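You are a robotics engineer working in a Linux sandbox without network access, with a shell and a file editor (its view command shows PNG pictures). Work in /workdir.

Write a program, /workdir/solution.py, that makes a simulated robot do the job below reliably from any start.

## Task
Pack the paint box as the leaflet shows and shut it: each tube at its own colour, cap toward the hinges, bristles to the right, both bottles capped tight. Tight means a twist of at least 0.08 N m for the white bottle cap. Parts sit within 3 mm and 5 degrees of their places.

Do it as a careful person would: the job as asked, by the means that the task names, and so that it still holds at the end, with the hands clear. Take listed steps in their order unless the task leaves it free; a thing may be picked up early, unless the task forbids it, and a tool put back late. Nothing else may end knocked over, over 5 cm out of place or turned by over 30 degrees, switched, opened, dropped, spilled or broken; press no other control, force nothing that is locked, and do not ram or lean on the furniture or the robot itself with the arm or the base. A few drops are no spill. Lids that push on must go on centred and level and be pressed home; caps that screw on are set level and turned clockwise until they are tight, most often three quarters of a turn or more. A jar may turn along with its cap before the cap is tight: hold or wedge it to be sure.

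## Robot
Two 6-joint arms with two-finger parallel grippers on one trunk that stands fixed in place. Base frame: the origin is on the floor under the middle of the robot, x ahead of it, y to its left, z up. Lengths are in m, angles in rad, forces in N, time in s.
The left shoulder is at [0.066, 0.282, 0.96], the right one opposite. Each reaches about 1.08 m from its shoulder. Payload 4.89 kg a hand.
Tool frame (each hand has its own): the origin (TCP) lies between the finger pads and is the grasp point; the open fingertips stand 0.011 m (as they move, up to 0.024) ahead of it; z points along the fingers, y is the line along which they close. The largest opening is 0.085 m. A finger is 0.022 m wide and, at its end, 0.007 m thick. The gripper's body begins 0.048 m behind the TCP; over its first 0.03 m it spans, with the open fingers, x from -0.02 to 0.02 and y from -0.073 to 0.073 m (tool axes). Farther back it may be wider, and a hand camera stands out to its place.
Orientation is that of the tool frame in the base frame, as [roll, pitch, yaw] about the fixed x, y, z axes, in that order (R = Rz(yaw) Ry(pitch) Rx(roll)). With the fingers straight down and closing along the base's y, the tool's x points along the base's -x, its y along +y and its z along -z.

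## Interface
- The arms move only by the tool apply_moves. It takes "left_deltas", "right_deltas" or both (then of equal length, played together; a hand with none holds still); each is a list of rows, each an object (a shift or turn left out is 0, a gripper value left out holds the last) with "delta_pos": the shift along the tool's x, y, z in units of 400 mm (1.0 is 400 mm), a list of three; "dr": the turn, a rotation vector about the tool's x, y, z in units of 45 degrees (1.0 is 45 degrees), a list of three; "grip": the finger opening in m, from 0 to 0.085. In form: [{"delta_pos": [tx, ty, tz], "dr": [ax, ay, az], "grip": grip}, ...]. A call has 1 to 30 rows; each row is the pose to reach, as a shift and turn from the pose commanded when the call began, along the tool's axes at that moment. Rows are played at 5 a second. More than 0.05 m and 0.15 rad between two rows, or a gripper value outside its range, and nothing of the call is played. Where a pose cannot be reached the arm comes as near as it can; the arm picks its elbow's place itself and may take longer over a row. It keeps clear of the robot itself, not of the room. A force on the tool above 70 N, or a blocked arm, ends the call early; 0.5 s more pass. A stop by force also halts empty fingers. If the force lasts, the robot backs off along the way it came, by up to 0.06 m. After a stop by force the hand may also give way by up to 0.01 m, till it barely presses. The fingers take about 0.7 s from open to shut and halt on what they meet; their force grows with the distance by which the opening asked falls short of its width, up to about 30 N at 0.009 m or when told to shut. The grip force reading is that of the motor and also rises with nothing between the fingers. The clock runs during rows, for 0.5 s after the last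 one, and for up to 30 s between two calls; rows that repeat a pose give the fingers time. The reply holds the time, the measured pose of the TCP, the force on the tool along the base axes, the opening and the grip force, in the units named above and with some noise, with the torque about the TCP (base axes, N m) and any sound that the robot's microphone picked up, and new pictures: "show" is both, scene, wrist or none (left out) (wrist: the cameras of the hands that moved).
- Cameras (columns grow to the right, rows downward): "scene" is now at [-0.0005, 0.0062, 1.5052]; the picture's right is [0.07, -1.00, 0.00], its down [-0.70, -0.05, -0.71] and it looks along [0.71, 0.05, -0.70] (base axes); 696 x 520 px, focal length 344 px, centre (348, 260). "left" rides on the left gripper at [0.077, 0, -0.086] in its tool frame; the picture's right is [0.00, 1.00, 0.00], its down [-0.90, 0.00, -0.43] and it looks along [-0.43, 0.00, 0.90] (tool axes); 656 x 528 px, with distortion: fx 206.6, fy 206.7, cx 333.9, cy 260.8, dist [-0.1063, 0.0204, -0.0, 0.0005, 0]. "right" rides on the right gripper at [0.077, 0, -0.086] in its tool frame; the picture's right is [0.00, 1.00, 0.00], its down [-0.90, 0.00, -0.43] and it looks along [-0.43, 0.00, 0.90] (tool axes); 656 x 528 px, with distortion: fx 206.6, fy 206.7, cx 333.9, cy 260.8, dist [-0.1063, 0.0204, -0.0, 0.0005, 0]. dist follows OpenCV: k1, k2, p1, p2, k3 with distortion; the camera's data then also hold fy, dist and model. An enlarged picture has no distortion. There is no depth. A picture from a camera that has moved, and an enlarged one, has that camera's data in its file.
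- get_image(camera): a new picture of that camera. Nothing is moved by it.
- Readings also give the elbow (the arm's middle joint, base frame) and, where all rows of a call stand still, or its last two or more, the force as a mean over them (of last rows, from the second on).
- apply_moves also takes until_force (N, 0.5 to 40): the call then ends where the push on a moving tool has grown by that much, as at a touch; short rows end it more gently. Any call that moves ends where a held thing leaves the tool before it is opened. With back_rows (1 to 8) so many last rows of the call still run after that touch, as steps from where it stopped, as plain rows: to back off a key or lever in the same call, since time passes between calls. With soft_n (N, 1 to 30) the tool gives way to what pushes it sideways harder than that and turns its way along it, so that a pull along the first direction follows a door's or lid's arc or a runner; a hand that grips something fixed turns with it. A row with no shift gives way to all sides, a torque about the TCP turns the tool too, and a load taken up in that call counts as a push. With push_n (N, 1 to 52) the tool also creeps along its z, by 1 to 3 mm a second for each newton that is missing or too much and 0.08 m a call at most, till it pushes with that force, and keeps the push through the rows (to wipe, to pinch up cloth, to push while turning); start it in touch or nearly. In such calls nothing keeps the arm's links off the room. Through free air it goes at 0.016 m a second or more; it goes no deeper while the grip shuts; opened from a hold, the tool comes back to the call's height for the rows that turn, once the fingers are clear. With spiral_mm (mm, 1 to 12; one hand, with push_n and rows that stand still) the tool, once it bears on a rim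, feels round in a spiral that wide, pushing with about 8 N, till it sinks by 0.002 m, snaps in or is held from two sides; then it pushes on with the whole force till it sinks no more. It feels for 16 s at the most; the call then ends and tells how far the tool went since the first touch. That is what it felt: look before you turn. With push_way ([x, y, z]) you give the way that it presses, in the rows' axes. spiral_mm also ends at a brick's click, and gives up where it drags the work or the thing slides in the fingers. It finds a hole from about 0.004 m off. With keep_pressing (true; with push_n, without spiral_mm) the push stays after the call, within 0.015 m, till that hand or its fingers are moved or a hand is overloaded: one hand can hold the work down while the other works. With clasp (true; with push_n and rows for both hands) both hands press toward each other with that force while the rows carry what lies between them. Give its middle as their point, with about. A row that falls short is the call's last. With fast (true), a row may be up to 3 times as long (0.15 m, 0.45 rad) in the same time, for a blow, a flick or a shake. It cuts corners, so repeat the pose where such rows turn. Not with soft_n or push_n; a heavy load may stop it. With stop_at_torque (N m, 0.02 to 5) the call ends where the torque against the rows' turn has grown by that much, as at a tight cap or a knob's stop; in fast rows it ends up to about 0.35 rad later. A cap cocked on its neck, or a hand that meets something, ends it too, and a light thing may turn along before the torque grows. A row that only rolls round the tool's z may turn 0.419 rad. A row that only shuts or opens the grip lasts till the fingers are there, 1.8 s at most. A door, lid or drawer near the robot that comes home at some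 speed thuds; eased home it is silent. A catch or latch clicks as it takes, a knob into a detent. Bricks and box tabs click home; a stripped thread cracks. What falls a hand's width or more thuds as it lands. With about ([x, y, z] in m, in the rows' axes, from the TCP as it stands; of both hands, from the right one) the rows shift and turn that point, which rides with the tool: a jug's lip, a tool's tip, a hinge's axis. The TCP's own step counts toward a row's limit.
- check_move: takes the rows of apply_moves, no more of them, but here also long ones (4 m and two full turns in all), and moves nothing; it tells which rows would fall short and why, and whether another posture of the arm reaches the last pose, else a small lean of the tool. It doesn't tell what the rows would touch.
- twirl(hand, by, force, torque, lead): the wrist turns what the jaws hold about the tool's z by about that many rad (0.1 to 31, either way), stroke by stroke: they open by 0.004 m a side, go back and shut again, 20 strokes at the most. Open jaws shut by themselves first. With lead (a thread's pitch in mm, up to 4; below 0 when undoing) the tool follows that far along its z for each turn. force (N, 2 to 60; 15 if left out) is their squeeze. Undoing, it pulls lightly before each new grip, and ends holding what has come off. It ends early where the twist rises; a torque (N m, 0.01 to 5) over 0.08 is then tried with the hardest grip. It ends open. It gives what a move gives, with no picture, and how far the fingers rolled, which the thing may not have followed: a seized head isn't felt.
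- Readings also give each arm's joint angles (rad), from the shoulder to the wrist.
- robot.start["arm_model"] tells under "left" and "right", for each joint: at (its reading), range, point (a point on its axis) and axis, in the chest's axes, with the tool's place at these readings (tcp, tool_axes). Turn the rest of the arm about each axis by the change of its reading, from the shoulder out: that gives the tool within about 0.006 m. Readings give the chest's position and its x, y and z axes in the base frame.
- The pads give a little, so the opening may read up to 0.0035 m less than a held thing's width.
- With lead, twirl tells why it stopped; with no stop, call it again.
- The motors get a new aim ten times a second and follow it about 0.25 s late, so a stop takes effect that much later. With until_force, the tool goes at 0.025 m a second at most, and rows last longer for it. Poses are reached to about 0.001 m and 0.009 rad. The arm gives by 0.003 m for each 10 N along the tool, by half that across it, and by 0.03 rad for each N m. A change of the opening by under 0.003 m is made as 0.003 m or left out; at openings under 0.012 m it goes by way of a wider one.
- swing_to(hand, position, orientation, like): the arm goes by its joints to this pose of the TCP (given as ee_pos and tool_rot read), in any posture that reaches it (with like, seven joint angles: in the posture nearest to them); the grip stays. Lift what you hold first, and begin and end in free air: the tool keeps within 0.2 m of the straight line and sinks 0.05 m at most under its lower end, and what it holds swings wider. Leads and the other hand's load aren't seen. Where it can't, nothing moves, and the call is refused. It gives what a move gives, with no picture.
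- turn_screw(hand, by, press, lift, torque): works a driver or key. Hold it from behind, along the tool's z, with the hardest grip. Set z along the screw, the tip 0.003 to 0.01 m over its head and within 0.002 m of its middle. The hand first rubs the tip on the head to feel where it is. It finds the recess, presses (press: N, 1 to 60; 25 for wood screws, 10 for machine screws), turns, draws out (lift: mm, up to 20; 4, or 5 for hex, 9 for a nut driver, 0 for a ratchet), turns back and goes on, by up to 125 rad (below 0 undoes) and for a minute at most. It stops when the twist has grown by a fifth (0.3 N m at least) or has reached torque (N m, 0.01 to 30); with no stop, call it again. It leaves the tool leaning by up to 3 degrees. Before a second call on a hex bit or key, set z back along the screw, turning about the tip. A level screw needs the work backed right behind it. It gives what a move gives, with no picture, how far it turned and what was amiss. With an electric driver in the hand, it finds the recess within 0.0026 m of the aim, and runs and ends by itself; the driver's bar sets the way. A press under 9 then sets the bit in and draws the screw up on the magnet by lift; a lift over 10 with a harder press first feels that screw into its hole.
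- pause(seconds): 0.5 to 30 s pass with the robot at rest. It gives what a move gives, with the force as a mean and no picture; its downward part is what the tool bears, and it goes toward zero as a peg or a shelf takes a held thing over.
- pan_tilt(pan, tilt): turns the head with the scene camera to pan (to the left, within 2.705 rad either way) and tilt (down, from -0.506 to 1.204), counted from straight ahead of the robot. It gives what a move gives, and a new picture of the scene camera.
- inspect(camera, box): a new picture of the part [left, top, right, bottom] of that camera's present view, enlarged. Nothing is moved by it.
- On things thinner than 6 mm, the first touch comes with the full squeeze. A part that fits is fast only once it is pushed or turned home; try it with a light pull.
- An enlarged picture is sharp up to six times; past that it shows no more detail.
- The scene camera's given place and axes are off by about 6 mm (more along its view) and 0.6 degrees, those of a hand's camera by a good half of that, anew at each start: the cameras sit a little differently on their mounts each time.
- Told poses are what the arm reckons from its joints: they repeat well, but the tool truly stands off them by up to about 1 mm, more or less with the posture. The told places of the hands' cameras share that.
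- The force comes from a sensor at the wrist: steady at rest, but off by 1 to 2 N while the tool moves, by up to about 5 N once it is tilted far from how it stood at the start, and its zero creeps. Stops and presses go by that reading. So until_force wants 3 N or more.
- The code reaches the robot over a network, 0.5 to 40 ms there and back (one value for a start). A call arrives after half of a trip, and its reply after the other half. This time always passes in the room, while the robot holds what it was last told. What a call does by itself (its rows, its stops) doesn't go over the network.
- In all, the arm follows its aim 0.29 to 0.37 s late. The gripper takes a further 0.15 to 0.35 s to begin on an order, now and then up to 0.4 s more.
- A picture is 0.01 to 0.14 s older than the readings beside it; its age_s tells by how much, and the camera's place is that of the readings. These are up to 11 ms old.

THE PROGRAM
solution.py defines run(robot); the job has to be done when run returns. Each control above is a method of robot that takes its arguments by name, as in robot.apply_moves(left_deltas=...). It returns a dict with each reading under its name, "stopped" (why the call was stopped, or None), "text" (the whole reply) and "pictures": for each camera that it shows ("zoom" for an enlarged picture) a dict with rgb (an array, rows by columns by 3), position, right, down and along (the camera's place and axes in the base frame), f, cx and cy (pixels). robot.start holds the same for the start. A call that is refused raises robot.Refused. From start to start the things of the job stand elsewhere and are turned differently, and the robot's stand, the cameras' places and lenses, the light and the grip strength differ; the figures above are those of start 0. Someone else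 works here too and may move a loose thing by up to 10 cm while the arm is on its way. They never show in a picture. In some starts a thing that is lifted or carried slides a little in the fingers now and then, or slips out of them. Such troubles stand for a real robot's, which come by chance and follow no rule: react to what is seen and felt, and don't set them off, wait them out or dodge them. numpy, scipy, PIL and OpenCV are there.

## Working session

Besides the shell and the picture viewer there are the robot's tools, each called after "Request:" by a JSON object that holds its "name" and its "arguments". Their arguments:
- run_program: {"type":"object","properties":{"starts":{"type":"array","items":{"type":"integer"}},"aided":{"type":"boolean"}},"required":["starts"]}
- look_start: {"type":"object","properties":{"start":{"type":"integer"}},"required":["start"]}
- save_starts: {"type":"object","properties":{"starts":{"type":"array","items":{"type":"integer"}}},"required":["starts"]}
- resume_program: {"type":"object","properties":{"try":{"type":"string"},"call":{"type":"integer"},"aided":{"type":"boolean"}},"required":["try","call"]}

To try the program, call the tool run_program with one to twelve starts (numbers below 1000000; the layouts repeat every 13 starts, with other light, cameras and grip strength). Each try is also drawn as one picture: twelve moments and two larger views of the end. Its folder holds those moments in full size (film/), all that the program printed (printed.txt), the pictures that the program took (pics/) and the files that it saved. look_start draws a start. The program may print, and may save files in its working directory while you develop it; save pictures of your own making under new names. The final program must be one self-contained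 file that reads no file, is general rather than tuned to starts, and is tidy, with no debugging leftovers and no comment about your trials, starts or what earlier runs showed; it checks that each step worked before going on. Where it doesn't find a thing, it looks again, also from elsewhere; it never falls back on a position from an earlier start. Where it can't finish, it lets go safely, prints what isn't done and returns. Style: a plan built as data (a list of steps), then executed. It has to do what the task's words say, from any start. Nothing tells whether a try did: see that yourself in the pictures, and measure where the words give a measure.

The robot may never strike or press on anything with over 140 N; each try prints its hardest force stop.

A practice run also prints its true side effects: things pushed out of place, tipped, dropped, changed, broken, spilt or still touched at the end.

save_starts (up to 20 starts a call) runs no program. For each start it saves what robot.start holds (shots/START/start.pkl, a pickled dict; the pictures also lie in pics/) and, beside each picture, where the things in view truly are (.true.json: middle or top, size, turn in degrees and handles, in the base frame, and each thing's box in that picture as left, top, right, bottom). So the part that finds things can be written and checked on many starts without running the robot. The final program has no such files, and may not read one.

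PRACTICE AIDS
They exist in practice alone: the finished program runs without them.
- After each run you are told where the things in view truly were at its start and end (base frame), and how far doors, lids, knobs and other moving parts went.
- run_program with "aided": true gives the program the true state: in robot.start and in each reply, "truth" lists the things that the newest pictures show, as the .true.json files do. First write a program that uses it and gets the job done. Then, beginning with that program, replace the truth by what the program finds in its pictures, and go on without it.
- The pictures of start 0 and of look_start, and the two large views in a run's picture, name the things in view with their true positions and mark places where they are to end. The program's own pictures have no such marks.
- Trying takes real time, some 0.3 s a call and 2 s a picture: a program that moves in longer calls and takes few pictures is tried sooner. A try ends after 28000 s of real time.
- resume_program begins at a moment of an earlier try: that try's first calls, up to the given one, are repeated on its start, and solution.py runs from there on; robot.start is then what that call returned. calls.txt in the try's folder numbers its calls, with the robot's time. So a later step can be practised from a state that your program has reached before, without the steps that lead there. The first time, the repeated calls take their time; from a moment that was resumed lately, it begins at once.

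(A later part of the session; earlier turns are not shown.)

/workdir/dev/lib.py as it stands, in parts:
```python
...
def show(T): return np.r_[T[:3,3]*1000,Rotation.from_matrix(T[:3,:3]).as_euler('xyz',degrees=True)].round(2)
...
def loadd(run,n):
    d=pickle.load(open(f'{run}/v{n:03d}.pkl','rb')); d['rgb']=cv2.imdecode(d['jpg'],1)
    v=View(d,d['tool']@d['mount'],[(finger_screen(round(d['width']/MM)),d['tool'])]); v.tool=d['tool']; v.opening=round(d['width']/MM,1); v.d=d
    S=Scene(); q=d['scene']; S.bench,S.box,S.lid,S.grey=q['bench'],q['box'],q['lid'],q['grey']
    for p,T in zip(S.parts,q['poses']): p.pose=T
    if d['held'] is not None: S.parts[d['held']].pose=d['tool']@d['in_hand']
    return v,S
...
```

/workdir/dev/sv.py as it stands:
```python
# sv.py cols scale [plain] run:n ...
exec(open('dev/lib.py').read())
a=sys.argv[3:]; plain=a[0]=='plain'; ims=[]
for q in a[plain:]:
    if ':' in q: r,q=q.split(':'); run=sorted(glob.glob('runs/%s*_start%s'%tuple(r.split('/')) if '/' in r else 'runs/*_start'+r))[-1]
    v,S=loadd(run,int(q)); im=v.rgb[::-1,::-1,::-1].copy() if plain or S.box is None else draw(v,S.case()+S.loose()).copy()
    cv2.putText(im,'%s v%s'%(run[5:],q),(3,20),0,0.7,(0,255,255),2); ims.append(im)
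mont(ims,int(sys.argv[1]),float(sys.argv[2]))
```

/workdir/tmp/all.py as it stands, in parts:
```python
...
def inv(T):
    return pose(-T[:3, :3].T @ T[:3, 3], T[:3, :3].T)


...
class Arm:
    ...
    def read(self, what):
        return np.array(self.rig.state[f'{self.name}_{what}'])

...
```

```bash
cd /workdir; for s in 12 3; do echo "=== $s"; cat runs/019_start$s/printed.txt | sort | uniq -c; done; head -70 runs/019_start12/log.txt | cut -c1-220
```

```text
=== 12
      1 Stopped, as the box does not face the robot. Not done: turn the box to face the robot; lay the white tube in its slot; lay the yellow tube in its slot; lay the ochre tube in its slot; lay the orange tube in its slot; lay the crimson tube in its slot; lay the violet tube in its slot; lay the blue tube in its slot; lay the umber tube in its slot; lay the keeper bar over the tubes; slide the divider in; stand the dipper in its socket; stand a bottle in its socket; stand a bottle in its socket; screw a cap on tight; screw a cap on tight; lay a brush in the racks; lay a brush in the racks; lay a brush in the racks; shut the lid
     21 the fingers met something on their way to the box
=== 3
      1 Could not stand back, as the right hand is not empty.
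      1 Stopped, as the keeper bar is not in its place. Not done: lay the keeper bar over the tubes; slide the divider in; stand the dipper in its socket; stand a bottle in its socket; stand a bottle in its socket; screw a cap on tight; screw a cap on tight; lay a brush in the racks; lay a brush in the racks; lay a brush in the racks; shut the lid
      1 the fingers did not close on the keeper bar
      9 the keeper bar did not go in
     11 there is no way to move the keeper bar
    0/0 == step 0 find the box and the parts
   17/12   box v6 True [-4.1  0.9  1.1  0.   0.  -0.1]
   37/21   found v10 missing []
   37/21 == step 1 turn the box to face the robot
   37/21 route keeper bar 0s l(0.64,-0.03) y74 l0/-9 o12 c0.3 | l(0.61,0.35) y-90 l0/-0 o6 c0.3
   37/21 route keeper bar 0s l(0.64,-0.03) y74 l0/-9 o12 c0.3 | l(0.61,0.35) y-90 l0/-0 o6 c0.3
   72/25   settled v12 keeper bar [56, 57, 57] [-1.3 -1.8 -0.4 -3.9 -0.5 -0.6]
   72/25     err [ 3.   4.7 -0.9]
   76/27   feel 0.2 [0.1 0.6 0.2] [-0.6 -0.7  0.6]
   77/28   play 0.012 [-0.7 -0.7  0.5] [ 0.  -0.1  0.1] [-0.5  0.1 -0.2 -0.2  0.3  0. ]
   77/28   jaws 3.0 -> 12.0 18.0 [-0.7 -0.7  0.5]
   78/29 route keeper bar 0s l(0.61,0.35) y-90 l0/-0 o6 c0.3
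   78/29 route keeper bar 0s l(0.61,0.35) y-90 l0/-0 o6 c0.3
   93/32   feel 0.5 [0.1 0.1 0.5] [-0.4 -0.5  2.4]
   94/33   jaws 18.0 -> 17.9 0.1 [-0.4  0.1  0.6]
  102/36   box v13 False [0. 0. 0. 0. 0. 0.]
  114/45   box v17 True [ 0.1  0.2 -0.   0.  -0.  -0.1]
  114/45   found v17
  114/45   slid [  23.1   32.9    1.1    0.     0.  -179. ]
  123/48   box v18 True [-0.1  0.6 -0.7 -0.  -0.   0.1]
  127/50    > apply_moves stopped in row 9 (left hand): touch
  127/50   feel 4.6 [0.2 0.3 4.6] [ 0.2 -0.3  1.4]
  127/50 TROUBLE the fingers met something on their way to the box [57, 57] [42, 35]
  130/54   box v19 True [ 0.1  1.1 -0.   0.  -0.   0. ]
  137/59    > apply_moves stopped in row 9 (left hand): touch
  137/59   feel 5.1 [ 0.2 -0.7  5.1] [ 0.5 -0.6  0.9]
  137/59 TROUBLE the fingers met something on their way to the box [57, 57] [35, 36]
  141/63   box v20 True [ 0.  -0.  -0.2  0.  -0.   0.1]
  144/65    > apply_moves stopped in row 8 (left hand): touch
  144/65   feel 5.3 [0.3 0.1 5.3] [ 0.4 -0.1  0.9]
  144/65 TROUBLE the fingers met something on their way to the box [57, 57] [36, 37]
  148/69   box v21 True [ 0.1  0.1 -0.1  0.   0.   0. ]
  152/71    > apply_moves stopped in row 9 (left hand): touch
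  152/71   feel 5.6 [ 0.5 -0.4  5.6] [ 0.  -0.5  1. ]
  152/71 TROUBLE the fingers met something on their way to the box [57, 57] [37, 37]
  156/75   box v22 True [-0.2 -0.   0.  -0.  -0.  -0. ]
  159/77    > apply_moves stopped in row 8 (left hand): touch
  159/77   feel 5.5 [-0.3 -0.5  5.5] [ 0.2 -0.4  1. ]
  159/77 TROUBLE the fingers met something on their way to the box [57, 57] [37, 37]
  163/81   box v23 True [ 0.   0.1  0.1 -0.   0.  -0.1]
  167/83    > apply_moves stopped in row 9 (left hand): touch
  167/83   feel 5.2 [0.2 0.2 5.2] [ 0.6 -0.6  0.8]
  167/83 TROUBLE the fingers met something on their way to the box [57, 57] [37, 37]
  170/87   box v24 True [ 0.1  0.1 -0.1  0.  -0.  -0. ]
  174/89    > apply_moves stopped in row 9 (left hand): touch
  174/89   feel 5.4 [0.1 0.  5.4] [ 0.2 -0.3  0.9]
  174/89 TROUBLE the fingers met something on their way to the box [57, 57] [37, 38]
  178/93   box v25 True [-0.  -0.1  0.  -0.  -0.  -0. ]
  181/95    > apply_moves stopped in row 9 (left hand): touch
  181/95   feel 5.5 [ 0.4 -0.   5.5] [ 0.5 -0.3  1.2]
  181/95 TROUBLE the fingers met something on their way to the box [57, 57] [38, 37]
  185/99   box v26 True [-0.1  0.3 -0.1 -0.  -0.   0. ]
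  189/101    > apply_moves stopped in row 8 (left hand): touch
  189/101   feel 5.3 [ 0.1 -0.1  5.3] [ 0.3 -0.8  0.1]
  189/101 TROUBLE the fingers met something on their way to the box [57, 57] [37, 38]
  193/105   box v27 True [-0.1 -0.1  0.2  0.  -0.  -0. ]
  196/107    > apply_moves stopped in row 9 (left hand): touch
  196/107   feel 5.4 [ 0.3 -0.3  5.4] [ 0.5 -0.3  0.6]
  196/107 TROUBLE the fingers met something on their way to the box [57, 57] [38, 38]
  200/111   box v28 True [ 0.3 -0.2 -0.2  0.   0.   0. ]
  204/113    > apply_moves stopped in row 9 (left hand): touch
  204/113   feel 5.5 [-0.1  0.1  5.5] [ 0.4 -0.6  1.2]
  204/113 TROUBLE the fingers met something on their way to the box [57, 57] [38, 38]
  208/117   box v29 True [-0.1  0.1  0.  -0.  -0.   0. ]
  211/119    > apply_moves stopped in row 9 (left hand): touch
  211/119   feel 5.4 [-0.1 -0.1  5.4] [ 0.2 -0.5  1.1]
  211/119 TROUBLE the fingers met something on their way to the box [57, 57] [38, 37]
  215/123   box v30 True [-0.1 -0.2  0.1  0.   0.   0. ]
  218/125    > apply_moves stopped in row 9 (left hand): touch
  218/125   feel 5.5 [0.2 0.1 5.5] [ 0.4 -0.4  1.1]
```

```bash
cd /workdir; head -110 runs/019_start8/log.txt | cut -c1-220
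```

```text
    0/0 == step 0 find the box and the parts
   17/12   box v6 True [ 2.2 -0.2  0.2  0.   0.  -0. ]
   38/21   found v10 missing []
   38/21 == step 1 turn the box to face the robot
   38/21 route keeper bar 0s 
   72/23   box v11 True [-0.2 -0.1 -0.7 -0.  -0.   0.2]
   78/27   feel 0.1 [0.2 0.1 0.1] [ 0.4 -0.1  1.9]
   80/28   play 0.0605 [-0.7  2.4  2.8] [0.3 0.2 0.1] [-0.2  0.5 -0.3  0.1  0.2 -0.1]
   80/28   jaws 0.0 -> 60.5 36.3 [-0.7  2.4  2.8]
   82/29   play 0.0608 [-4.2 -0.7  0.8] [ 0.   0.1 -0.4] [ 2.7 -0.8  2.5  0.2  0.5  1. ]
   84/30   jaws 68.0 -> 68.0 0.0 [0.1 0.  0.4]
   93/37   box v14 True [ 0.7  6.  -1.  -0.  -0.  -0.9]
   93/37   slid [  -0.    60.8   -1.    -0.    -0.  -177.7]
   93/37 route keeper bar 1s l(0.68,0.03) y-91 l30/-3 o12 c3.3 | l(0.62,0.50) y89 l-30/1 o6 c2.9
   93/37 route keeper bar 1s l(0.68,0.03) y-91 l30/-3 o12 c3.3 | l(0.62,0.50) y89 l-30/1 o6 c2.9
  107/42   settled v16 keeper bar [75, 75, 70] [ 0.2 -0.1  0.4  2.7 -0.1  0.1]
  107/42     err [-0.9 -0.3 -0.3]
  107/42 route keeper bar 0s 
  118/45   box v17 True [-0.4  0.2  0.8  0.   0.   0.2]
  121/47   feel 1.1 [0.3 0.3 1.1] [0.2 0.2 0.7]
  124/48   play 0.0605 [-1.   2.9  0.8] [ 0. -0.  0.] [-0.3  0.4 -0.7  0.1  0.2 -0.1]
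  124/48   jaws 0.0 -> 60.5 37.3 [-1.   2.9  0.8]
  125/49   play 0.0605 [-7.2 -0.1  2.2] [ 0.   0.1 -0.4] [ 2.4 -1.3  0.2  0.1  0.6  0.9]
  127/50   jaws 68.0 -> 68.0 0.0 [0.1 0.1 0.5]
  136/57   box v20 True [ 0.   0.3 -0.8 -0.  -0.  -0.2]
  136/57   slid [   0.7   67.1   -0.8   -0.    -0.  -178.7]
  136/57 route keeper bar 1s 
  136/57 route keeper bar 1s 
  136/57 TROUBLE there is no way to move the keeper bar [75, 70] [67, 64]
  144/60   box v21 True [-0.2  0.4  0.1  0.   0.   0.2]
  147/62   feel 0.9 [ 0.5 -0.   0.9] [ 0.9 -0.3  1. ]
  149/63   play 0.0605 [-0.3  2.1  3. ] [ 0.5  0.1 -0.1] [-0.5  0.3 -1.   0.1  0.1  0.2]
  149/63   jaws 0.0 -> 60.5 36.3 [-0.3  2.1  3. ]
  159/65   play 0.0677 [-2.  -1.5  0.6] [-0.1  0.1 -1. ] [ 0.7  1.3  1.3 -0.2  0.2  2. ]
  161/66   jaws 68.0 -> 68.8 2.3 [ 1.1 -1.5  2.8]
  172/73   box v24 False [0. 0. 0. 0. 0. 0.]
  185/82   box v28 False [0. 0. 0. 0. 0. 0.]
  185/82   found v28 ('keeper bar', [586.0, 184.0, 746.0])
  185/82   slid [  28.5  -46.5    0.     0.     0.  -105.1]
  198/85   box v29 True [ 0.7  0.1 -0.7  0.   0.   0.1]
  203/89   feel 0.2 [-1.  -0.3  0.2] [-0.1  0.2  1. ]
  206/90   play 0.0605 [-1.1  0.1  4.2] [0.1 0.1 0. ] [-0.2 -0.1 -0.3 -0.1  0.   0. ]
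  206/90   jaws 0.0 -> 60.5 36.7 [-1.1  0.1  4.2]
  216/92   play 0.0659 [-1.2 -4.1 -1.3] [ 0.2  0.1 -0.8] [ 1.6 -1.9  1.2 -0.   0.3  1.7]
  218/93   jaws 68.0 -> 68.0 0.2 [-0.2 -0.5  0.4]
  227/100   box v32 False [0. 0. 0. 0. 0. 0.]
  241/109   box v36 False [0. 0. 0. 0. 0. 0.]
  241/109   found v36
  241/109   slid [ 14.7  20.1   0.    0.    0.  -13.1]
  241/109 == step 2 lay the white tube in its slot
  241/109 route white tube 0s l(0.92,0.45) y5 l-0/-8 o12 c0.0 | l(0.94,0.20) y-15 l-3/-10 o2 c1.0
  254/114   settled v38 white tube [82, 82, 81] [-5.3 -0.1  0.6  1.8  0.7 -0.6]
  254/114     err [ 0.8 -0.1 -0.4]
  262/119   feel 0.7 [ 0.3 -0.3  0.7] [ 0.5 -0.6  0.5]
  264/120   jaws 17.0 -> 20.5 15.0 [ 0.3 -0.7  0.7]
  265/121 route white tube 0s l(0.94,0.20) y-14 l-2/-9 o2 c0.9
  268/123   box v39 True [ 1.1 -0.2 -0.5 -0.  -0.  -0.1]
  268/124   load v40 [60, 60] [ 0.4 -0.4  0.   0.1  0.   0.1] err [ 0.2 -0.5 -0.3]
  270/126   box v41 True [-0.2  0.1  0.2  0.  -0.   0.1]
  270/127   load v42 [66, 67] [ 0.3  0.  -0.5  0.1  0.  -0. ] err [-0.  -0.9  0.6]
  278/132   feel -0.5 [-0.1 -0.3 -0.5] [ 0.5 -0.2  1. ]
  279/133   jaws 23.0 -> 23.0 0.2 [ 0.6 -0.3  1.4]
  280/135   box v43 True [-0.1  0.  -0.5  0.  -0.  -0. ]
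  280/135 seated white tube True [62] [ 0.5  0.2 -0.1 -0.5  0.1  0.8] err [-0.1 -0.7 -0.6]
  280/135 == step 3 lay the yellow tube in its slot
  280/135 route yellow tube 0s l(0.78,0.39) y4 l-1/-9 o12 c0.1 | l(0.94,0.17) y-15 l-3/-10 o6 c0.8
  284/139   settled v45 yellow tube [91, 91, 89] [-4.3  0.8 -0.1  1.1  1.8  0.1]
  284/139     err [-0.4 -0.3 -0.2]
  289/142   feel 0.4 [0.6 0.4 0.4] [ 0.1 -0.3  0.7]
  290/143   jaws 17.0 -> 20.2 13.4 [ 0.  -0.4  0.8]
  292/144 route yellow tube 0s l(0.94,0.17) y-15 l-3/-10 o6 c0.5
  295/146   box v46 True [-0.2  0.1 -0.1 -0.  -0.   0.1]
  295/147   load v47 [74, 76] [-0.1  0.4  0.3 -0.  -0.  -0.1] err [ 0.2  0.3 -0.7]
  297/149   box v48 True [-0.  -0.1  0.3  0.  -0.  -0. ]
  297/150   load v49 [72, 72] [-0.  -0.   0.1 -0.  -0.   0. ] err [ 0.8  0.4 -0.6]
  304/155   feel 1.1 [-0.6  0.2  1.1] [ 0.3 -0.3  0. ]
  306/156   jaws 26.2 -> 26.3 0.0 [ 0.6 -0.7  0.4]
  307/158   box v50 True [ 0.1  0.2 -0.2  0.   0.   0. ]
  307/158 seated yellow tube True [61] [ 0.7 -0.6 -0.2  0.   0.3  0.8] err [ 0.1 -0.6 -0.8]
  307/158 == step 4 lay the ochre tube in its slot
  307/158 route ochre tube 0s l(0.92,0.33) y-2 l-3/-10 o12 c0.1 | l(0.93,0.13) y-15 l-3/-10 o6 c0.8
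  310/162   settled v52 ochre tube [35, 80, 78] [-5.5  1.5  0.2  0.4  2.8  0.6]
  310/162     err [-0.1 -0.5  0. ]
  316/166   feel -0.0 [-0.2 -0.4 -0. ] [ 0.7 -0.1  0.3]
  318/167   jaws 17.0 -> 20.5 14.9 [ 0.4 -0.3  0.4]
  319/168 route ochre tube 0s l(0.93,0.13) y-15 l-3/-10 o6 c0.6
  322/170   box v53 True [-0.   0.2 -0.1 -0.  -0.   0.1]
  322/171   load v54 [76, 80] [0.  0.3 0.4 0.2 0.  0.3] err [ 0.   0.  -0.5]
  324/173   box v55 True [-0.  -0.2 -0.  -0.   0.  -0.1]
  324/174   load v56 [71, 72] [ 0.   0.3  0.  -0.  -0.   0.3] err [ 0.5  0.2 -0.8]
  332/179   feel 0.2 [-0.3 -0.2  0.2] [0.6 0.1 0. ]
  333/180   jaws 26.5 -> 26.3 0.1 [ 0.3 -0.3  0.5]
  334/182   box v57 True [-0.2  0.2  0.   0.   0.  -0. ]
  334/182 seated ochre tube True [49] [ 0.8 -0.  -0.2  0.1  0.6  0.6] err [ 0.7 -0.8 -0.8]
  334/182 == step 5 lay the orange tube in its slot
  334/182 route orange tube 0s l(0.78,0.51) y-6 l-2/-9 o12 c0.1 | l(0.92,0.10) y-15 l-3/-10 o6 c0.8
  339/186   settled v59 orange tube [91, 91, 90] [-4.5 -1.2  0.2  1.   1.5  0. ]
  339/186     err [ 0.5 -0.6 -0.2]
  346/191   feel 0.5 [ 0.2 -0.5  0.5] [ 0.2 -0.1  1.2]
  348/192   jaws 17.0 -> 20.5 14.0 [0.3 0.2 1.1]
  349/193 route orange tube 0s l(0.92,0.10) y-15 l-2/-9 o6 c0.6
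  353/195   box v60 True [-0.1 -0.2 -0.2  0.  -0.   0.1]
  353/196   load v61 [41, 70] [ 2.4  0.4  1.9  0.1 -4.1  0.2] err [ 0.3  0.6 -0.7]
  353/196 route orange tube 0s l(0.92,0.10) y-15 l-1/-5 o6 c0.9
  355/198   box v62 True [-0.   0.2  0.5  0.  -0.   0. ]
  355/199   load v63 [75, 76] [-0.1  0.2  0.4 -0.1 -0.   0.3] err [ 0.1  0.7 -0.5]
  357/201   box v64 True [-0.1 -0.1 -0.3 -0.   0.  -0. ]
  357/202   load v65 [69, 69] [-0.   0.1 -0.1  0.  -0.   0.1] err [-0.1  0.5 -1. ]
  365/207   feel 0.4 [-0.6  0.2  0.4] [ 0.8 -0.3  0.1]
  366/208   jaws 26.5 -> 27.4 0.0 [0.4 0.  0. ]
```

```bash
cd /workdir; grep -n "TROUBLE\|== step\|drag\|left the tool" runs/019_start8/log.txt | sed -n 1,60p | cut -c1-200; sed -n '/== step 13/,$p' runs/019_start8/log.txt | cut -c1-200 | tail -60
```

```text
1:    0/0 == step 0 find the box and the parts
4:   38/21 == step 1 turn the box to face the robot
29:  136/57 TROUBLE there is no way to move the keeper bar [75, 70] [67, 64]
50:  241/109 == step 2 lay the white tube in its slot
65:  280/135 == step 3 lay the yellow tube in its slot
80:  307/158 == step 4 lay the ochre tube in its slot
95:  334/182 == step 5 lay the orange tube in its slot
113:  367/210 == step 6 lay the crimson tube in its slot
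128:  395/233 == step 7 lay the violet tube in its slot
143:  423/257 == step 8 lay the blue tube in its slot
158:  452/280 == step 9 lay the umber tube in its slot
173:  483/304 == step 10 lay the keeper bar over the tubes
176:  488/308 TROUBLE the keeper bar is not where it was [25, 34] [25, 34]
181:  512/319 TROUBLE the keeper bar is not where it was [25, 25] [25, 25]
215:  590/369 == step 11 slide the divider in
232:  630/395 == step 12 stand the dipper in its socket
240:  646/405    > apply_moves stopped in row 5 (right hand): the held thing left the tool; the commanded pose is now the measured one
241:  646/405 TROUBLE the right arm was stopped: stopped in row 5 (right hand): the held thing left the tool; the commanded pose is now the measured one [63, 58] [63, 58]
259:  699/437 == step 13 stand a bottle in its socket
275:  730/460 == step 14 stand a bottle in its socket
277:  730/460 TROUBLE there is no way to move the bottle [68, 52] [69, 75]
281:  739/465   drag ('right', array([1019. , -107.1,  797.9,  149.3,   27. ,  172.5]), array([ -0., -30.,   0.]))
  699/437 == step 13 stand a bottle in its socket
  699/437 route bottle 0s r(0.91,-0.17) y-22 l-1/-2 o12 c0.0 | r(0.77,0.03) y76 l0/-0 o6 c0.2
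  704/441   settled v137 bottle [16, 68, 68] [ 7.2 -2.5 -0.1  2.5 -0.   0.7]
  704/441     err [ 0.2  0.7 -0.1]
  708/444   feel -0.2 [-0.2  0.2 -0.2] [-0.5  0.8  0. ]
  711/445   play 0.031 [-0.9  0.8  0. ] [-0.1 -0.1  0. ] [ 0.2  0.1 -0.   0.3 -0.   0.2]
  711/445   jaws 23.0 -> 31.0 35.5 [-0.9  0.8  0. ]
  712/446 route bottle 0s r(0.77,0.03) y75 l-0/-0 o6 c0.2
  716/448   box v138 True [ 0.5  0.6  1.7 -0.  -0.  -0. ]
  716/449   load v139 [49, 43] [-0.4 -0.   0.3 -0.  -0.   0.2] err [ 0.2  1.2 -0.5]
  718/451   box v140 True [-0.2 -0.5 -1.2  0.   0.  -0.1]
  718/452   load v141 [67, 67] [ 0.3 -0.5 -0.1  0.2 -0.   0.1] err [ 0.1  0.3 -0.4]
  727/457   feel -0.3 [ 0.6 -0.  -0.3] [-1.   0.8 -1. ]
  728/458   jaws 37.0 -> 36.7 0.1 [-0.9  1.  -0.5]
  730/460   box v142 True [ 0.1  0.5 -0.2 -0.   0.  -0.3]
  730/460 seated bottle True [52] [ 0.  -0.2  0.3  0.2 -0.   0.7] err [-0.4  0.4  0.1]
  730/460 == step 14 stand a bottle in its socket
  730/460 route bottle 0s 
  730/460 TROUBLE there is no way to move the bottle [68, 52] [69, 75]
  739/465   box v144 True [-0.8  0.1  0.1 -0.  -0.   0.2]
  739/465   find_near v144 bottle [10, 11, 49, 52] [1030.   -96.   756.2  -62.5   89.3  -37.5] err [0.  0.  0.2]
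  739/465 route bottle 0s 
  739/465   drag ('right', array([1019. , -107.1,  797.9,  149.3,   27. ,  172.5]), array([ -0., -30.,   0.]))
  745/466   play 0.0 [-2.2  0.  -0.2] [-0.  -0.2 -0.1] [ 0.1 -0.2  2.4 -0.3  0.4 -0.1]
  746/468   play 0.0 [-1.4 -0.1 -0.3] [ 0.  -0.1 -0.1] [ 0.1 -0.2  2.4 -0.3  0.5 -0.2]
  746/469   settled v146 bottle [54, 56, 53] [ 0.4  0.8  0.2 -0.1  0.3  0.6]
  746/469     err [-0.1  0.9 -0.2]
  748/470   play 0.0 [-1.7  0.4  0.2] [-0.1 -0.2 -0.1] [-0.2 -0.   2.  -0.3  0.5 -0.2]
  750/471    > apply_moves stopped in row 9 (right hand): touch
  750/471   play 0.0 [-0.8  0.4  1. ] [-0.1 -0.1 -0.1] [0. 0. 0. 0. 0. 0.]
  750/471   feel 9.2 [0.8 0.9 9.2] [-0.8  0.4  1. ]
```

View /workdir/runs/019_start8/film.png

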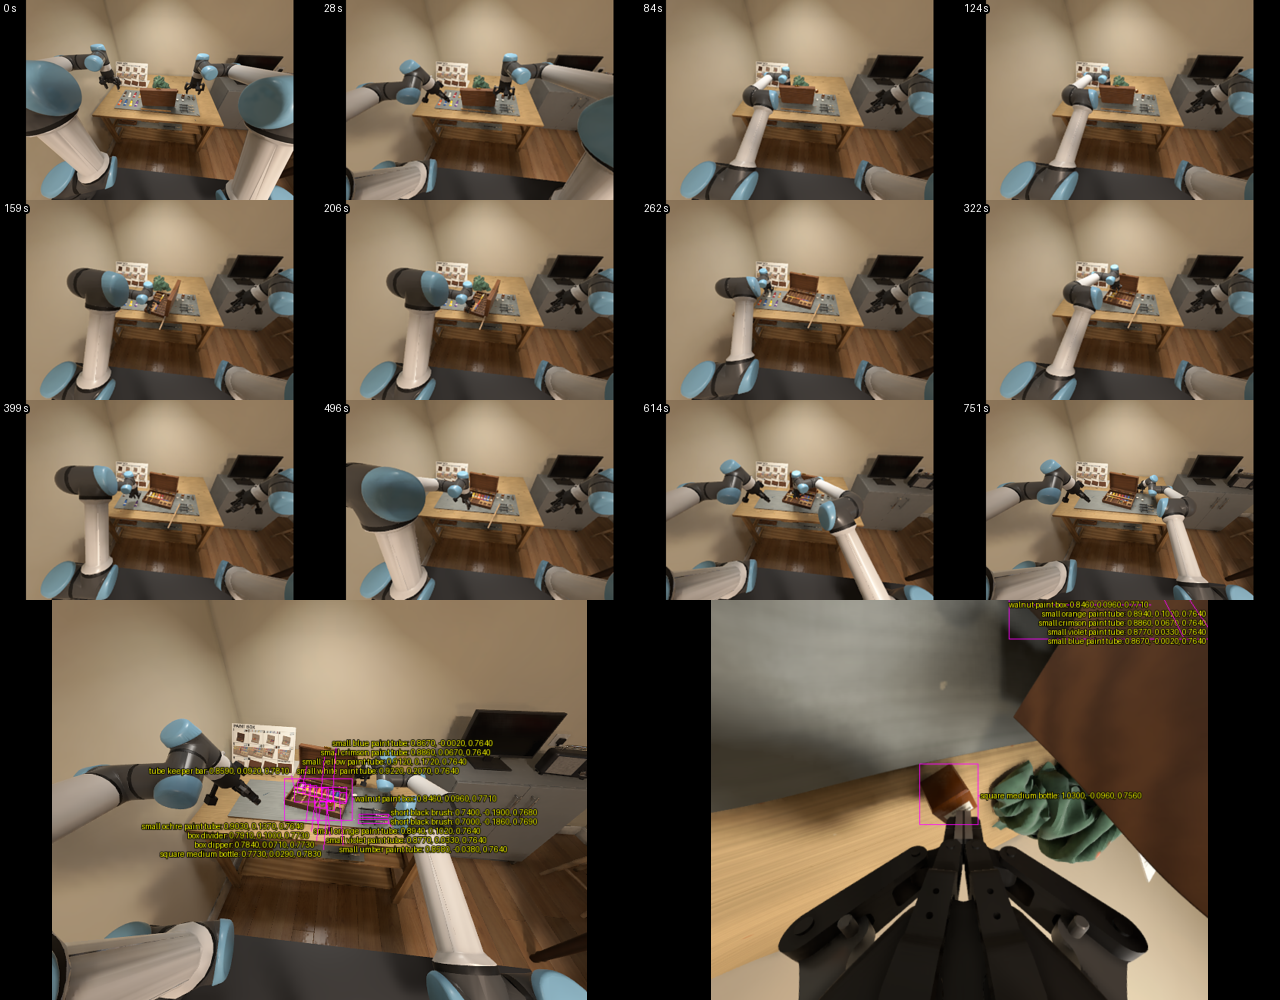

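```bash
cd /workdir; sed -n 173,258p runs/019_start8/log.txt | cut -c1-220
```

```text
  483/304 == step 10 lay the keeper bar over the tubes
  483/304 route keeper bar 0s l(0.59,0.15) y90 l9/6 o12 c1.0 | l(0.85,0.06) y76 l10/-3 o6 c0.8
  488/308   settled v96 keeper bar [34, 25, 34] [ -5.8   3.8 -15.7   0.6  -0.9  -0.2]
  488/308 TROUBLE the keeper bar is not where it was [25, 34] [25, 34]
  501/315   box v99 True [ 0.4  0.7  0.2  0.  -0.   0.2]
  501/315   find_near v99 keeper bar [35, 36, 36, 39] [580.7 139.2 746.8  -2.9   0.4  90. ] err [-56.3 207.2  -8.2]
  501/315 route keeper bar 0s l(0.58,0.11) y90 l-0/-3 o12 c0.6 | l(0.85,0.06) y76 l-0/-0 o6 c0.8
  512/319   settled v101 keeper bar [24, 25, 25] [-0.2 -0.  -4.8  2.4  0.2  0.1]
  512/319 TROUBLE the keeper bar is not where it was [25, 25] [25, 25]
  528/329   box v105 True [ 0.7 -0.1  0.3  0.  -0.  -0.2]
  528/329   found v105 ('keeper bar', [653.0, -72.0, 747.0])
  528/329 route keeper bar 0s l(0.62,-0.06) y-20 l6/8 o12 c0.4 | l(0.85,0.06) y76 l-10/2 o6 c0.8
  541/334   settled v107 keeper bar [53, 53, 53] [ 4.5  1.8  8.4  1.3  6.1 -1. ]
  541/334     err [10.9 -4.8  0.5]
  541/334 route keeper bar 0s l(0.62,-0.06) y-22 l-1/-7 o12 c0.1 | l(0.85,0.06) y76 l-0/-0 o6 c0.8
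  545/338   settled v109 keeper bar [65, 64, 65] [ 1.2 -0.5 -1.5 -3.1 -0.2 -0.1]
  545/338     err [10.2 -3.9 -1.2]
  549/340   feel 0.2 [-0.4 -0.3  0.1] [0.9 0.1 0.6]
  551/341   play 0.0119 [0.8 0.3 0.6] [-0.   0.1  0. ] [ 0.2 -0.4 -0.2 -0.   0.  -0.1]
  551/341   jaws 3.0 -> 11.9 28.7 [0.8 0.3 0.6]
  552/342 route keeper bar 0s l(0.85,0.06) y76 l-0/0 o6 c0.7
  557/344   box v110 True [-0.9 -0.1 -0.8 -0.   0.   0.1]
  557/345   load v111 [28, 65] [11.   0.3 -2.3  0.3 -0.3 -0.1] err [-0.1 -0.2 -0.9]
  557/345 route keeper bar 0s l(0.85,0.07) y76 l-0/0 o3 c0.8
  559/347   box v112 True [ 0.1 -0.3 -0.2  0.  -0.  -0.1]
  559/348   load v113 [62, 64] [ 0.1  0.  -0.   0.1  0.  -0. ] err [-0.9 -0.7 -0.6]
  561/350   box v114 True [-0.1  0.3  0.1  0.   0.   0. ]
  561/351   load v115 [60, 61] [ 0.   0.   0.1  0.1  0.  -0. ] err [-0.5 -0.9 -0.2]
  570/356    > apply_moves stopped in row 11 (left hand): touch
  570/356   feel 7.3 [ 0.3 -0.6  7.3] [ 0.3 -0.8  0. ]
  571/357   press [-0.9 -0.1  5.2] [-3.2 -2.5  4.3] [ 0.1  0.1 -0.1]
  574/359    > apply_moves stopped in row 5 (left hand): touch
  574/359   feel 4.3 [-0.5 -0.1  4.3] [-0.1 -1.1  1.6]
  576/360   press [ 1.2 -0.5  4.4] [ 1.9 -1.9  5.6] [-0.2 -0.  -0. ]
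  577/361   press [0.7 0.2 4.3] [-0.3  1.8  3.9] [-0.1  0.1 -0. ]
  579/362   press [-0.1 -1.5  4.4] [ 0.8 -4.   3.8] [-0.1  0.   0. ]
  581/363   press [-1.6 -0.   4.5] [-6.5  1.1  4.7] [-0.1  0.1 -0.1]
  584/364   press [ 1.7 -0.6  3.5] [ 3.4 -2.7  4.3] [-0.1 -0.   0.1]
  586/365   press [-0.2  1.3 -0.1] [-0.4  3.7  3.6] [-0.2  0.1  0.1]
  588/367   jaws 14.4 -> 14.0 0.0 [0.8 0.4 0.5]
  590/369   box v116 True [ 0.1 -0.   0.3 -0.  -0.  -0. ]
  590/369 seated keeper bar True [68] [ 0.7 -0.2 -0.9  0.  -0.8 -0.3] err [-0.7  0.8 -1.2]
  590/369 == step 11 slide the divider in
  590/369 route divider 0s r(0.90,-0.28) y-2 l-0/-10 o12 c0.1 | r(0.79,0.10) y-14 l-2/-10 o6 c0.1
  597/371   jaws 85.0 -> 85.0 0.1 [ 1.5 -0.8 -0.1]
  601/375   settled v118 divider [18, 62, 63] [-5.2  6.  -0.8 -0.3 -0.3  0.5]
  601/375     err [-0.4 -0.5 -0. ]
  607/379   feel -0.3 [-0.4  0.8 -0.3] [-0.6  0.6  0.1]
  609/380   play 0.004 [-0.6  0.7  0. ] [-0.1 -0.1  0. ] [ 0.3  0.8  0.2 -0.1 -0.2 -0.2]
  609/380   jaws -5.0 -> 4.0 33.2 [-0.6  0.7  0. ]
  610/381 route divider 0s r(0.79,0.10) y-14 l-2/-10 o6 c0.1
  614/383   box v119 True [ 0.1  0.2  0.   0.  -0.  -0.1]
  614/384   load v120 [56, 55] [-0.2  0.   0.1 -0.1 -0.  -0.1] err [-0.1 -0.  -0.3]
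  616/386   box v121 True [ 0.1 -0.1 -0.1 -0.   0.  -0. ]
  616/387   load v122 [53, 52] [ 0.1  0.   0.  -0.  -0.  -0. ] err [-0.5 -0.1 -0.3]
  627/392   feel 0.1 [-0.4  0.4  0.1] [-1.1  0.8  0.9]
  628/393   jaws 10.0 -> 10.1 0.0 [-0.6  0.8  0.3]
  630/395   box v123 True [-0.3  0.   0.   0.  -0.  -0.1]
  630/395 seated divider True [73] [-0.2 -0.4  0.1 -0.1  0.  -0.3] err [-0.4  0.5 -0.5]
  630/395 == step 12 stand the dipper in its socket
  630/395 route dipper 0s r(0.90,-0.23) y-1 l3/2 o12 c0.0 | r(0.78,0.07) y45 l-0/-0 o6 c0.1
  635/399   settled v125 dipper [60, 63, 58] [-5.8  5.4  0.8  2.1 -3.1  0.1]
  635/399     err [-0.6 -0.2 -0. ]
  640/402   feel -0.1 [ 0.2  0.1 -0.1] [-0.5  0.7  0. ]
  643/403   play 0.0313 [-0.6  0.5  0.1] [-0.1 -0.1  0. ] [-0.3  0.1 -0.  -0.2  0.2 -0.2]
  643/403   jaws 23.0 -> 31.3 36.2 [-0.6  0.5  0.1]
  644/404 route dipper 0s r(0.78,0.07) y46 l-0/0 o6 c0.1
  646/405    > apply_moves stopped in row 5 (right hand): the held thing left the tool; the commanded pose is now the measured one
  646/405 TROUBLE the right arm was stopped: stopped in row 5 (right hand): the held thing left the tool; the commanded pose is now the measured one [63, 58] [63, 58]
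  655/412   box v128 True [-0.1 -0.   0.3 -0.   0.   0.1]
  655/412   find_near v128 dipper [34, 36, 37, 39] [ 809.5 -247.   767.2    0.6    0.4  -91.4] err [-0.5  1.   0.2]
  655/412 route dipper 0s r(0.81,-0.25) y-1 l0/-1 o12 c0.0 | r(0.78,0.07) y46 l0/-0 o6 c0.1
  671/416   settled v130 dipper [60, 67, 65] [ 0.2 -0.2 -0.3 -0.6 -0.4 -0. ]
  671/416     err [-0.7  0.8 -0.1]
  679/421   feel -0.5 [ 0.6  0.  -0.5] [-0.2  0.5 -0.1]
  681/422   play 0.0313 [-0.7  0.9 -0.3] [-0.1 -0.1  0. ] [-0.6  0.1  0.5  0.3 -0.2  0.4]
  681/422   jaws 23.0 -> 31.3 36.3 [-0.7  0.9 -0.3]
  682/423 route dipper 0s r(0.78,0.07) y45 l-0/-0 o6 c0.1
  686/425   box v131 True [ 0.3 -0.2 -0.1  0.  -0.  -0.1]
  686/426   load v132 [65, 65] [-0.3 -0.1  0.1  0.   0.   0. ] err [-0.  -0.2 -0.3]
  688/428   box v133 True [-0.1 -0.1  0.1 -0.   0.   0. ]
  688/429   load v134 [61, 62] [0.1 0.1 0.1 0.  0.  0. ] err [-0.3 -0.1 -0.9]
  697/434   feel 0.1 [ 0.4 -0.3  0.1] [-0.6  0.8 -0.6]
  698/435   jaws 37.3 -> 37.1 0.1 [-0.8  0.6 -0.1]
  699/437   box v135 True [-0.1  0.2 -0.2 -0.  -0.   0. ]
  699/437 seated dipper True [76] [ 1.  -0.1  1.3 -0.4 -0.5  5. ] err [-0.8 -0.6  0.8]
```

```bash
cd /workdir; sed -n '/== step 10/,$p' runs/019_start3/log.txt | cut -c1-200 | head -70; head -3 runs/019_start3/log.txt
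```

```text
  282/207 == step 10 lay the keeper bar over the tubes
  282/207 route keeper bar 6s l(0.66,0.04) y-88 l0/-2 o12 c1.3 | l^(0.59,0.02) y2 l-45/-1 o6 c1.8 | r^(0.65,-0.00) y2 l45/1 o12 c2.3 | r(0.83,-0.02) y-88 l0/0 o6 c1.8
  293/211   settled v66 keeper bar [54, 54, 50] [0.5 1.3 0.3 2.2 0.  0. ]
  293/211     err [-1.   0.1 -1.2]
  299/214   feel 0.5 [ 0.1 -0.5  0.5] [ 0.   0.1 -0.5]
  301/215   play 0.012 [ 0.1  0.2 -0.4] [-0.1 -0.   0.1] [-0.5  0.1 -0.4  0.4 -0.1  0.2]
  301/215   jaws 5.0 -> 12.0 25.1 [ 0.1  0.2 -0.4]
  302/216 route keeper bar 1s l^(0.59,0.02) y1 l-45/-1 o6 c1.3 | r^(0.65,-0.00) y2 l45/1 o12 c2.3 | r(0.83,-0.02) y-88 l0/0 o6 c1.8
  312/221   settled v68 keeper bar [49, 53, 53] [-1.5  2.8  1.2 -5.8  0.  -0.1]
  312/221     err [0.5 1.6 0.6]
  316/223   feel -0.4 [0.  0.8 0.2] [ 1.4 -1.7  0.8]
  318/224   play 0.0145 [ 1.9 -3.   0.8] [-0.2  0.1  0.1] [-0.1  0.3  0.3  0.3  0.  -0.1]
  318/224   jaws 3.0 -> 14.5 41.0 [ 1.9 -3.   0.8]
  319/225   jaws 24.0 -> 23.9 0.1 [ 1.4 -1.3  1.2]
  320/226 TROUBLE the fingers did not close on the keeper bar [53, 53] [53, 53]
  322/227 route keeper bar 1s l^(0.59,0.02) y1 l-45/-1 o6 c1.3 | r^(0.65,-0.00) y2 l45/1 o12 c2.3 | r(0.83,-0.02) y-88 l0/0 o6 c1.8
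  328/229   jaws 85.0 -> 85.3 0.0 [ 0.8 -0.3 -0.5]
  333/234   settled v70 keeper bar [53, 52, 53] [ 1.8  1.4  2.7 -2.1  1.7  0.1]
  333/234     err [-2.6  1.7 -1.5]
  337/236   feel -0.7 [ 0.1  0.9 -0.2] [ 2.1 -1.6  1.1]
  339/237   play 0.0141 [ 1.6 -1.6  1.2] [-0.   0.2  0.1] [-0.2  0.5  0.7 -0.  -0.   0. ]
  339/237   jaws 3.0 -> 14.1 39.7 [ 1.6 -1.6  1.2]
  340/238   jaws 18.0 -> 18.1 0.1 [ 0.7 -1.  -0.8]
  346/241   jaws 85.0 -> 85.3 0.2 [ 1.1 -0.4 -1. ]
  346/241 route keeper bar 0s r(0.83,-0.02) y-88 l0/-0 o6 c1.1
  351/243   box v71 True [ 0.6  0.4 -1.9  0.  -0.  -0.3]
  351/244   load v72 [28, 54] [-1.4 -0.7 -1.7  0.  -1.8 -0.1] err [-0.4  0.7  0. ]
  351/244 route keeper bar 0s r(0.83,-0.02) y-88 l2/-0 o3 c1.1
  353/246   box v73 True [ 0.1  0.2  0.   0.  -0.   0.1]
  353/247   load v74 [48, 48] [-0.1 -0.1  0.3  0.   0.   0.1] err [-1.1  0.6 -0.1]
  355/249   box v75 True [-0.1 -0.1  0.3  0.  -0.   0. ]
  355/250   load v76 [52, 36] [-0.3  0.6 -0.2  0.   0.1 -0. ] err [-0.6  0.2 -0.6]
  364/255    > apply_moves stopped in row 10 (right hand): touch
  364/255   feel 10.0 [ 0.7  0.3 10. ] [0.1 0.  0.2]
  365/256   press [-0.2  0.1  9.9] [-0.9  1.8  5. ] [-0.1  0.  -0.1]
  367/257   press [ 0.6 -0.4  9.1] [ 2.3 -0.3  5.1] [ 0. -0. -0.]
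  369/258   press [-0.8  1.   9.1] [0.1 1.5 5.2] [ 0.1  0.  -0. ]
  370/259   press [-0.7 -1.5  9.1] [-2.  -3.3  5.8] [ 0.1  0.  -0. ]
  372/260   press [-2.9  0.2  9.6] [-8.3 -1.9  6.1] [ 0.1  0.2 -0. ]
  375/261   press [ 2.2 -0.   9.4] [5.5 0.3 4.5] [ 0. -0. -0.]
  377/262   press [-0.6  2.2  9.3] [-1.1  6.6  5.3] [-0.   0.1 -0.1]
  380/263   press [-0.4 -1.7  9.2] [-1.7 -3.6  4.3] [ 0.1  0.1 -0. ]
  381/264 TROUBLE the keeper bar did not go in [52, 53] [52, 36]
  382/265 route keeper bar 0s r(0.83,-0.02) y-88 l2/-0 o3 c1.2
  383/267   box v77 True [ 0.   0.1 -0.1 -0.   0.  -0. ]
  383/268   load v78 [55, 57] [ 0.3 -0.5  0.   0.  -0.2 -0.3] err [-0.6  0.8 -0.5]
  386/270   box v79 True [-0.1 -0.3  0.1  0.  -0.   0. ]
  386/271   load v80 [54, 54] [ 0.  -0.  -0.1  0.  -0.1 -0. ] err [-0.8  0.9  0.2]
  394/276    > apply_moves stopped in row 9 (right hand): touch
  394/276   feel 9.8 [0.2 0.4 9.8] [0.1 0.  0.5]
  395/277   press [-1.1  0.5  9.8] [-2.8  1.6  3.9] [-0.1  0.1 -0.2]
  397/278   press [0.7 0.  9.4] [2.5 0.4 5. ] [-0.1  0.1 -0. ]
  399/279   press [-0.7  1.3  9.4] [-3.   1.9  5.6] [-0.1  0.1 -0.1]
  401/280   press [-0.6 -1.2  9.4] [-1.5 -2.3  5.9] [-0.1  0.1  0. ]
  403/281   press [-0.6  0.6  9.9] [-1.7 -0.2  4.7] [0.1 0.1 0. ]
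  405/282   press [ 2.1 -0.1  9.5] [ 4.  -0.4  5.9] [ 0. -0. -0.]
  407/283   press [-0.7  2.4  9.5] [-2.   6.3  4.9] [ 0.   0.  -0.1]
  410/284   press [-0.5 -1.5  9.4] [-2.7 -5.1  5.5] [ 0.1  0.1 -0. ]
  411/285 TROUBLE the keeper bar did not go in [52, 53] [54, 54]
  412/286 route keeper bar 0s r(0.83,-0.02) y-89 l2/-0 o3 c1.1
  414/288   box v81 True [-0.   0.3 -0.1 -0.   0.  -0. ]
  414/289   load v82 [57, 59] [ 0.   0.1  0.1  0.  -0.1 -0.1] err [-0.3  0.1 -0.3]
  416/291   box v83 True [-0.1 -0.2  0.1  0.  -0.   0. ]
  416/292   load v84 [55, 56] [ 0.  -0.2 -0.2 -0.  -0.1  0.1] err [-1.6  0.3 -0.1]
  424/297    > apply_moves stopped in row 9 (right hand): touch
  424/297   feel 10.2 [ 0.5 -0.2 10.2] [ 0.  -0.2  0.7]
  426/298   press [-0.8 -0.2 10.1] [-0.5 -0.9  5.5] [0.  0.  0.2]
  427/299   press [0.4 0.3 9.5] [ 2.7 -0.1  5. ] [0.  0.  0.2]
  429/300   press [-0.8  1.6  9.4] [-2.7  1.5  5.8] [-0.1  0.1  0.1]
  431/301   press [-0.7 -0.9  9.4] [-1.7 -2.9  5.7] [0.1 0.  0.1]
    0/0 == step 0 find the box and the parts
   17/12   box v6 True [-0.3 -1.3 -0.5 -0.   0.   1.4]
   17/12   found v6 missing []
```

View /workdir/runs/019_start3/film.png

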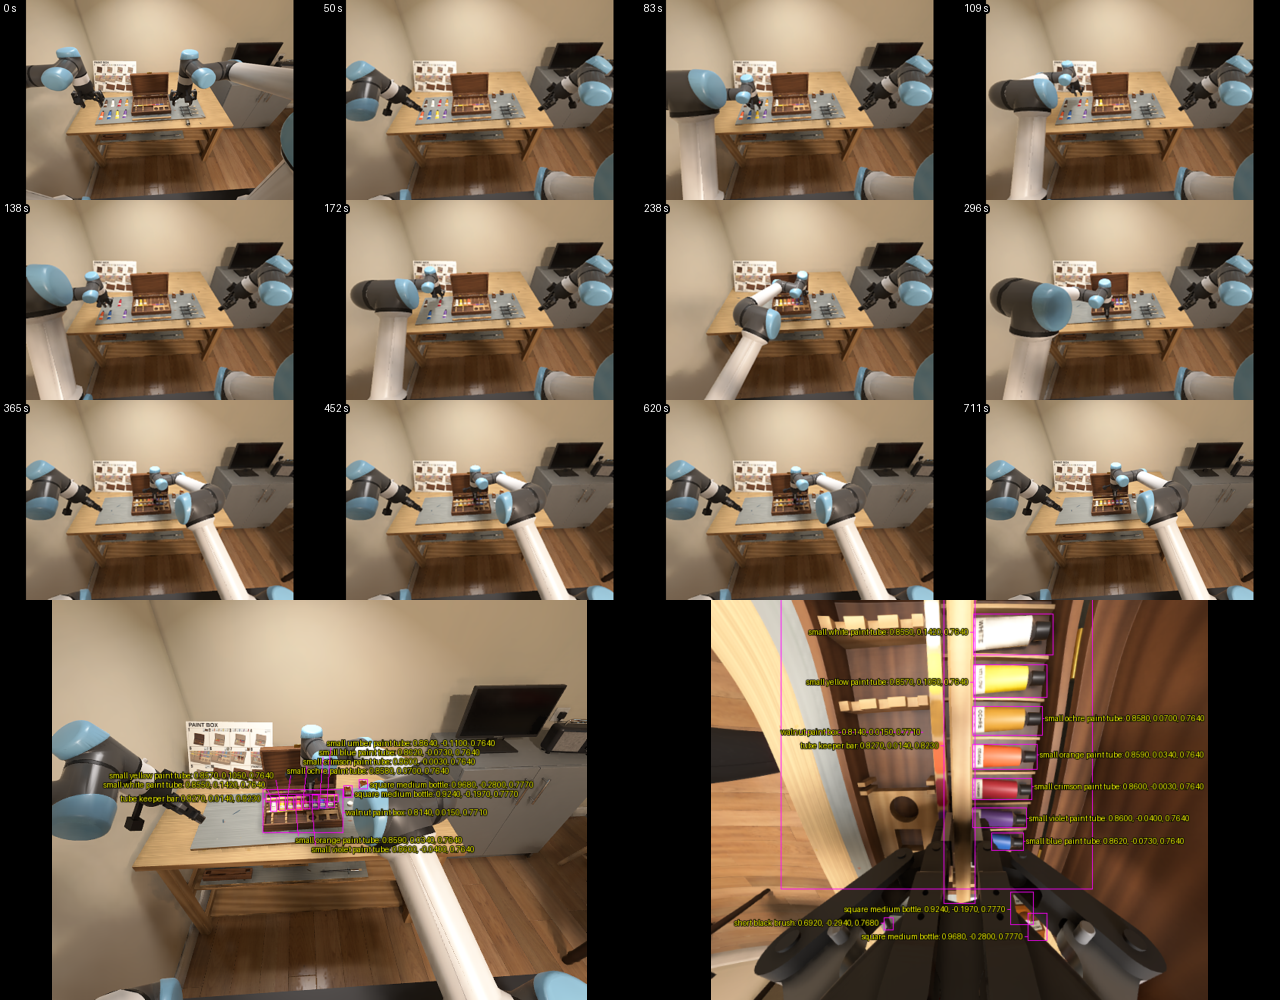

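```bash
cd /workdir; python dev/sv.py 3 0.75 12:13 14 15 16 18 19; python - <<'E'
exec(open('dev/lib.py').read())
v,S=loadd('runs/019_start12',18)
print(show(S.box),show(v.tool),show(inv(S.box)@v.tool))
for a in v.d['truth']:
    if 'box' in a['name'] : print(a)
E
```

```text
[856.95  -8.6  753.09   0.01   0.01  91.07] [ 908.5   122.2   828.   -179.85   -0.11 -178.99] [ 129.79  -53.98   74.95 -179.87   -0.11   89.94]
{'name': 'walnut paint box', 'centre': [0.868, -0.008, 0.771], 'size': [0.32, 0.204, 0.038], 'yaw': 91.0, 'tilt': 0, 'foot_top_z': [0.752, 0.79]}
{'name': 'box divider', 'centre': [0.911, -0.381, 0.767], 'size': [0.004, 0.079, 0.03], 'yaw': -90.0, 'tilt': 0, 'foot_top_z': [0.752, 0.782]}
{'name': 'box dipper', 'centre': [0.621, -0.328, 0.755], 'size': [0.032, 0.032, 0.03], 'yaw': 67.0, 'tilt': 0, 'foot_top_z': [0.74, 0.77]}
```

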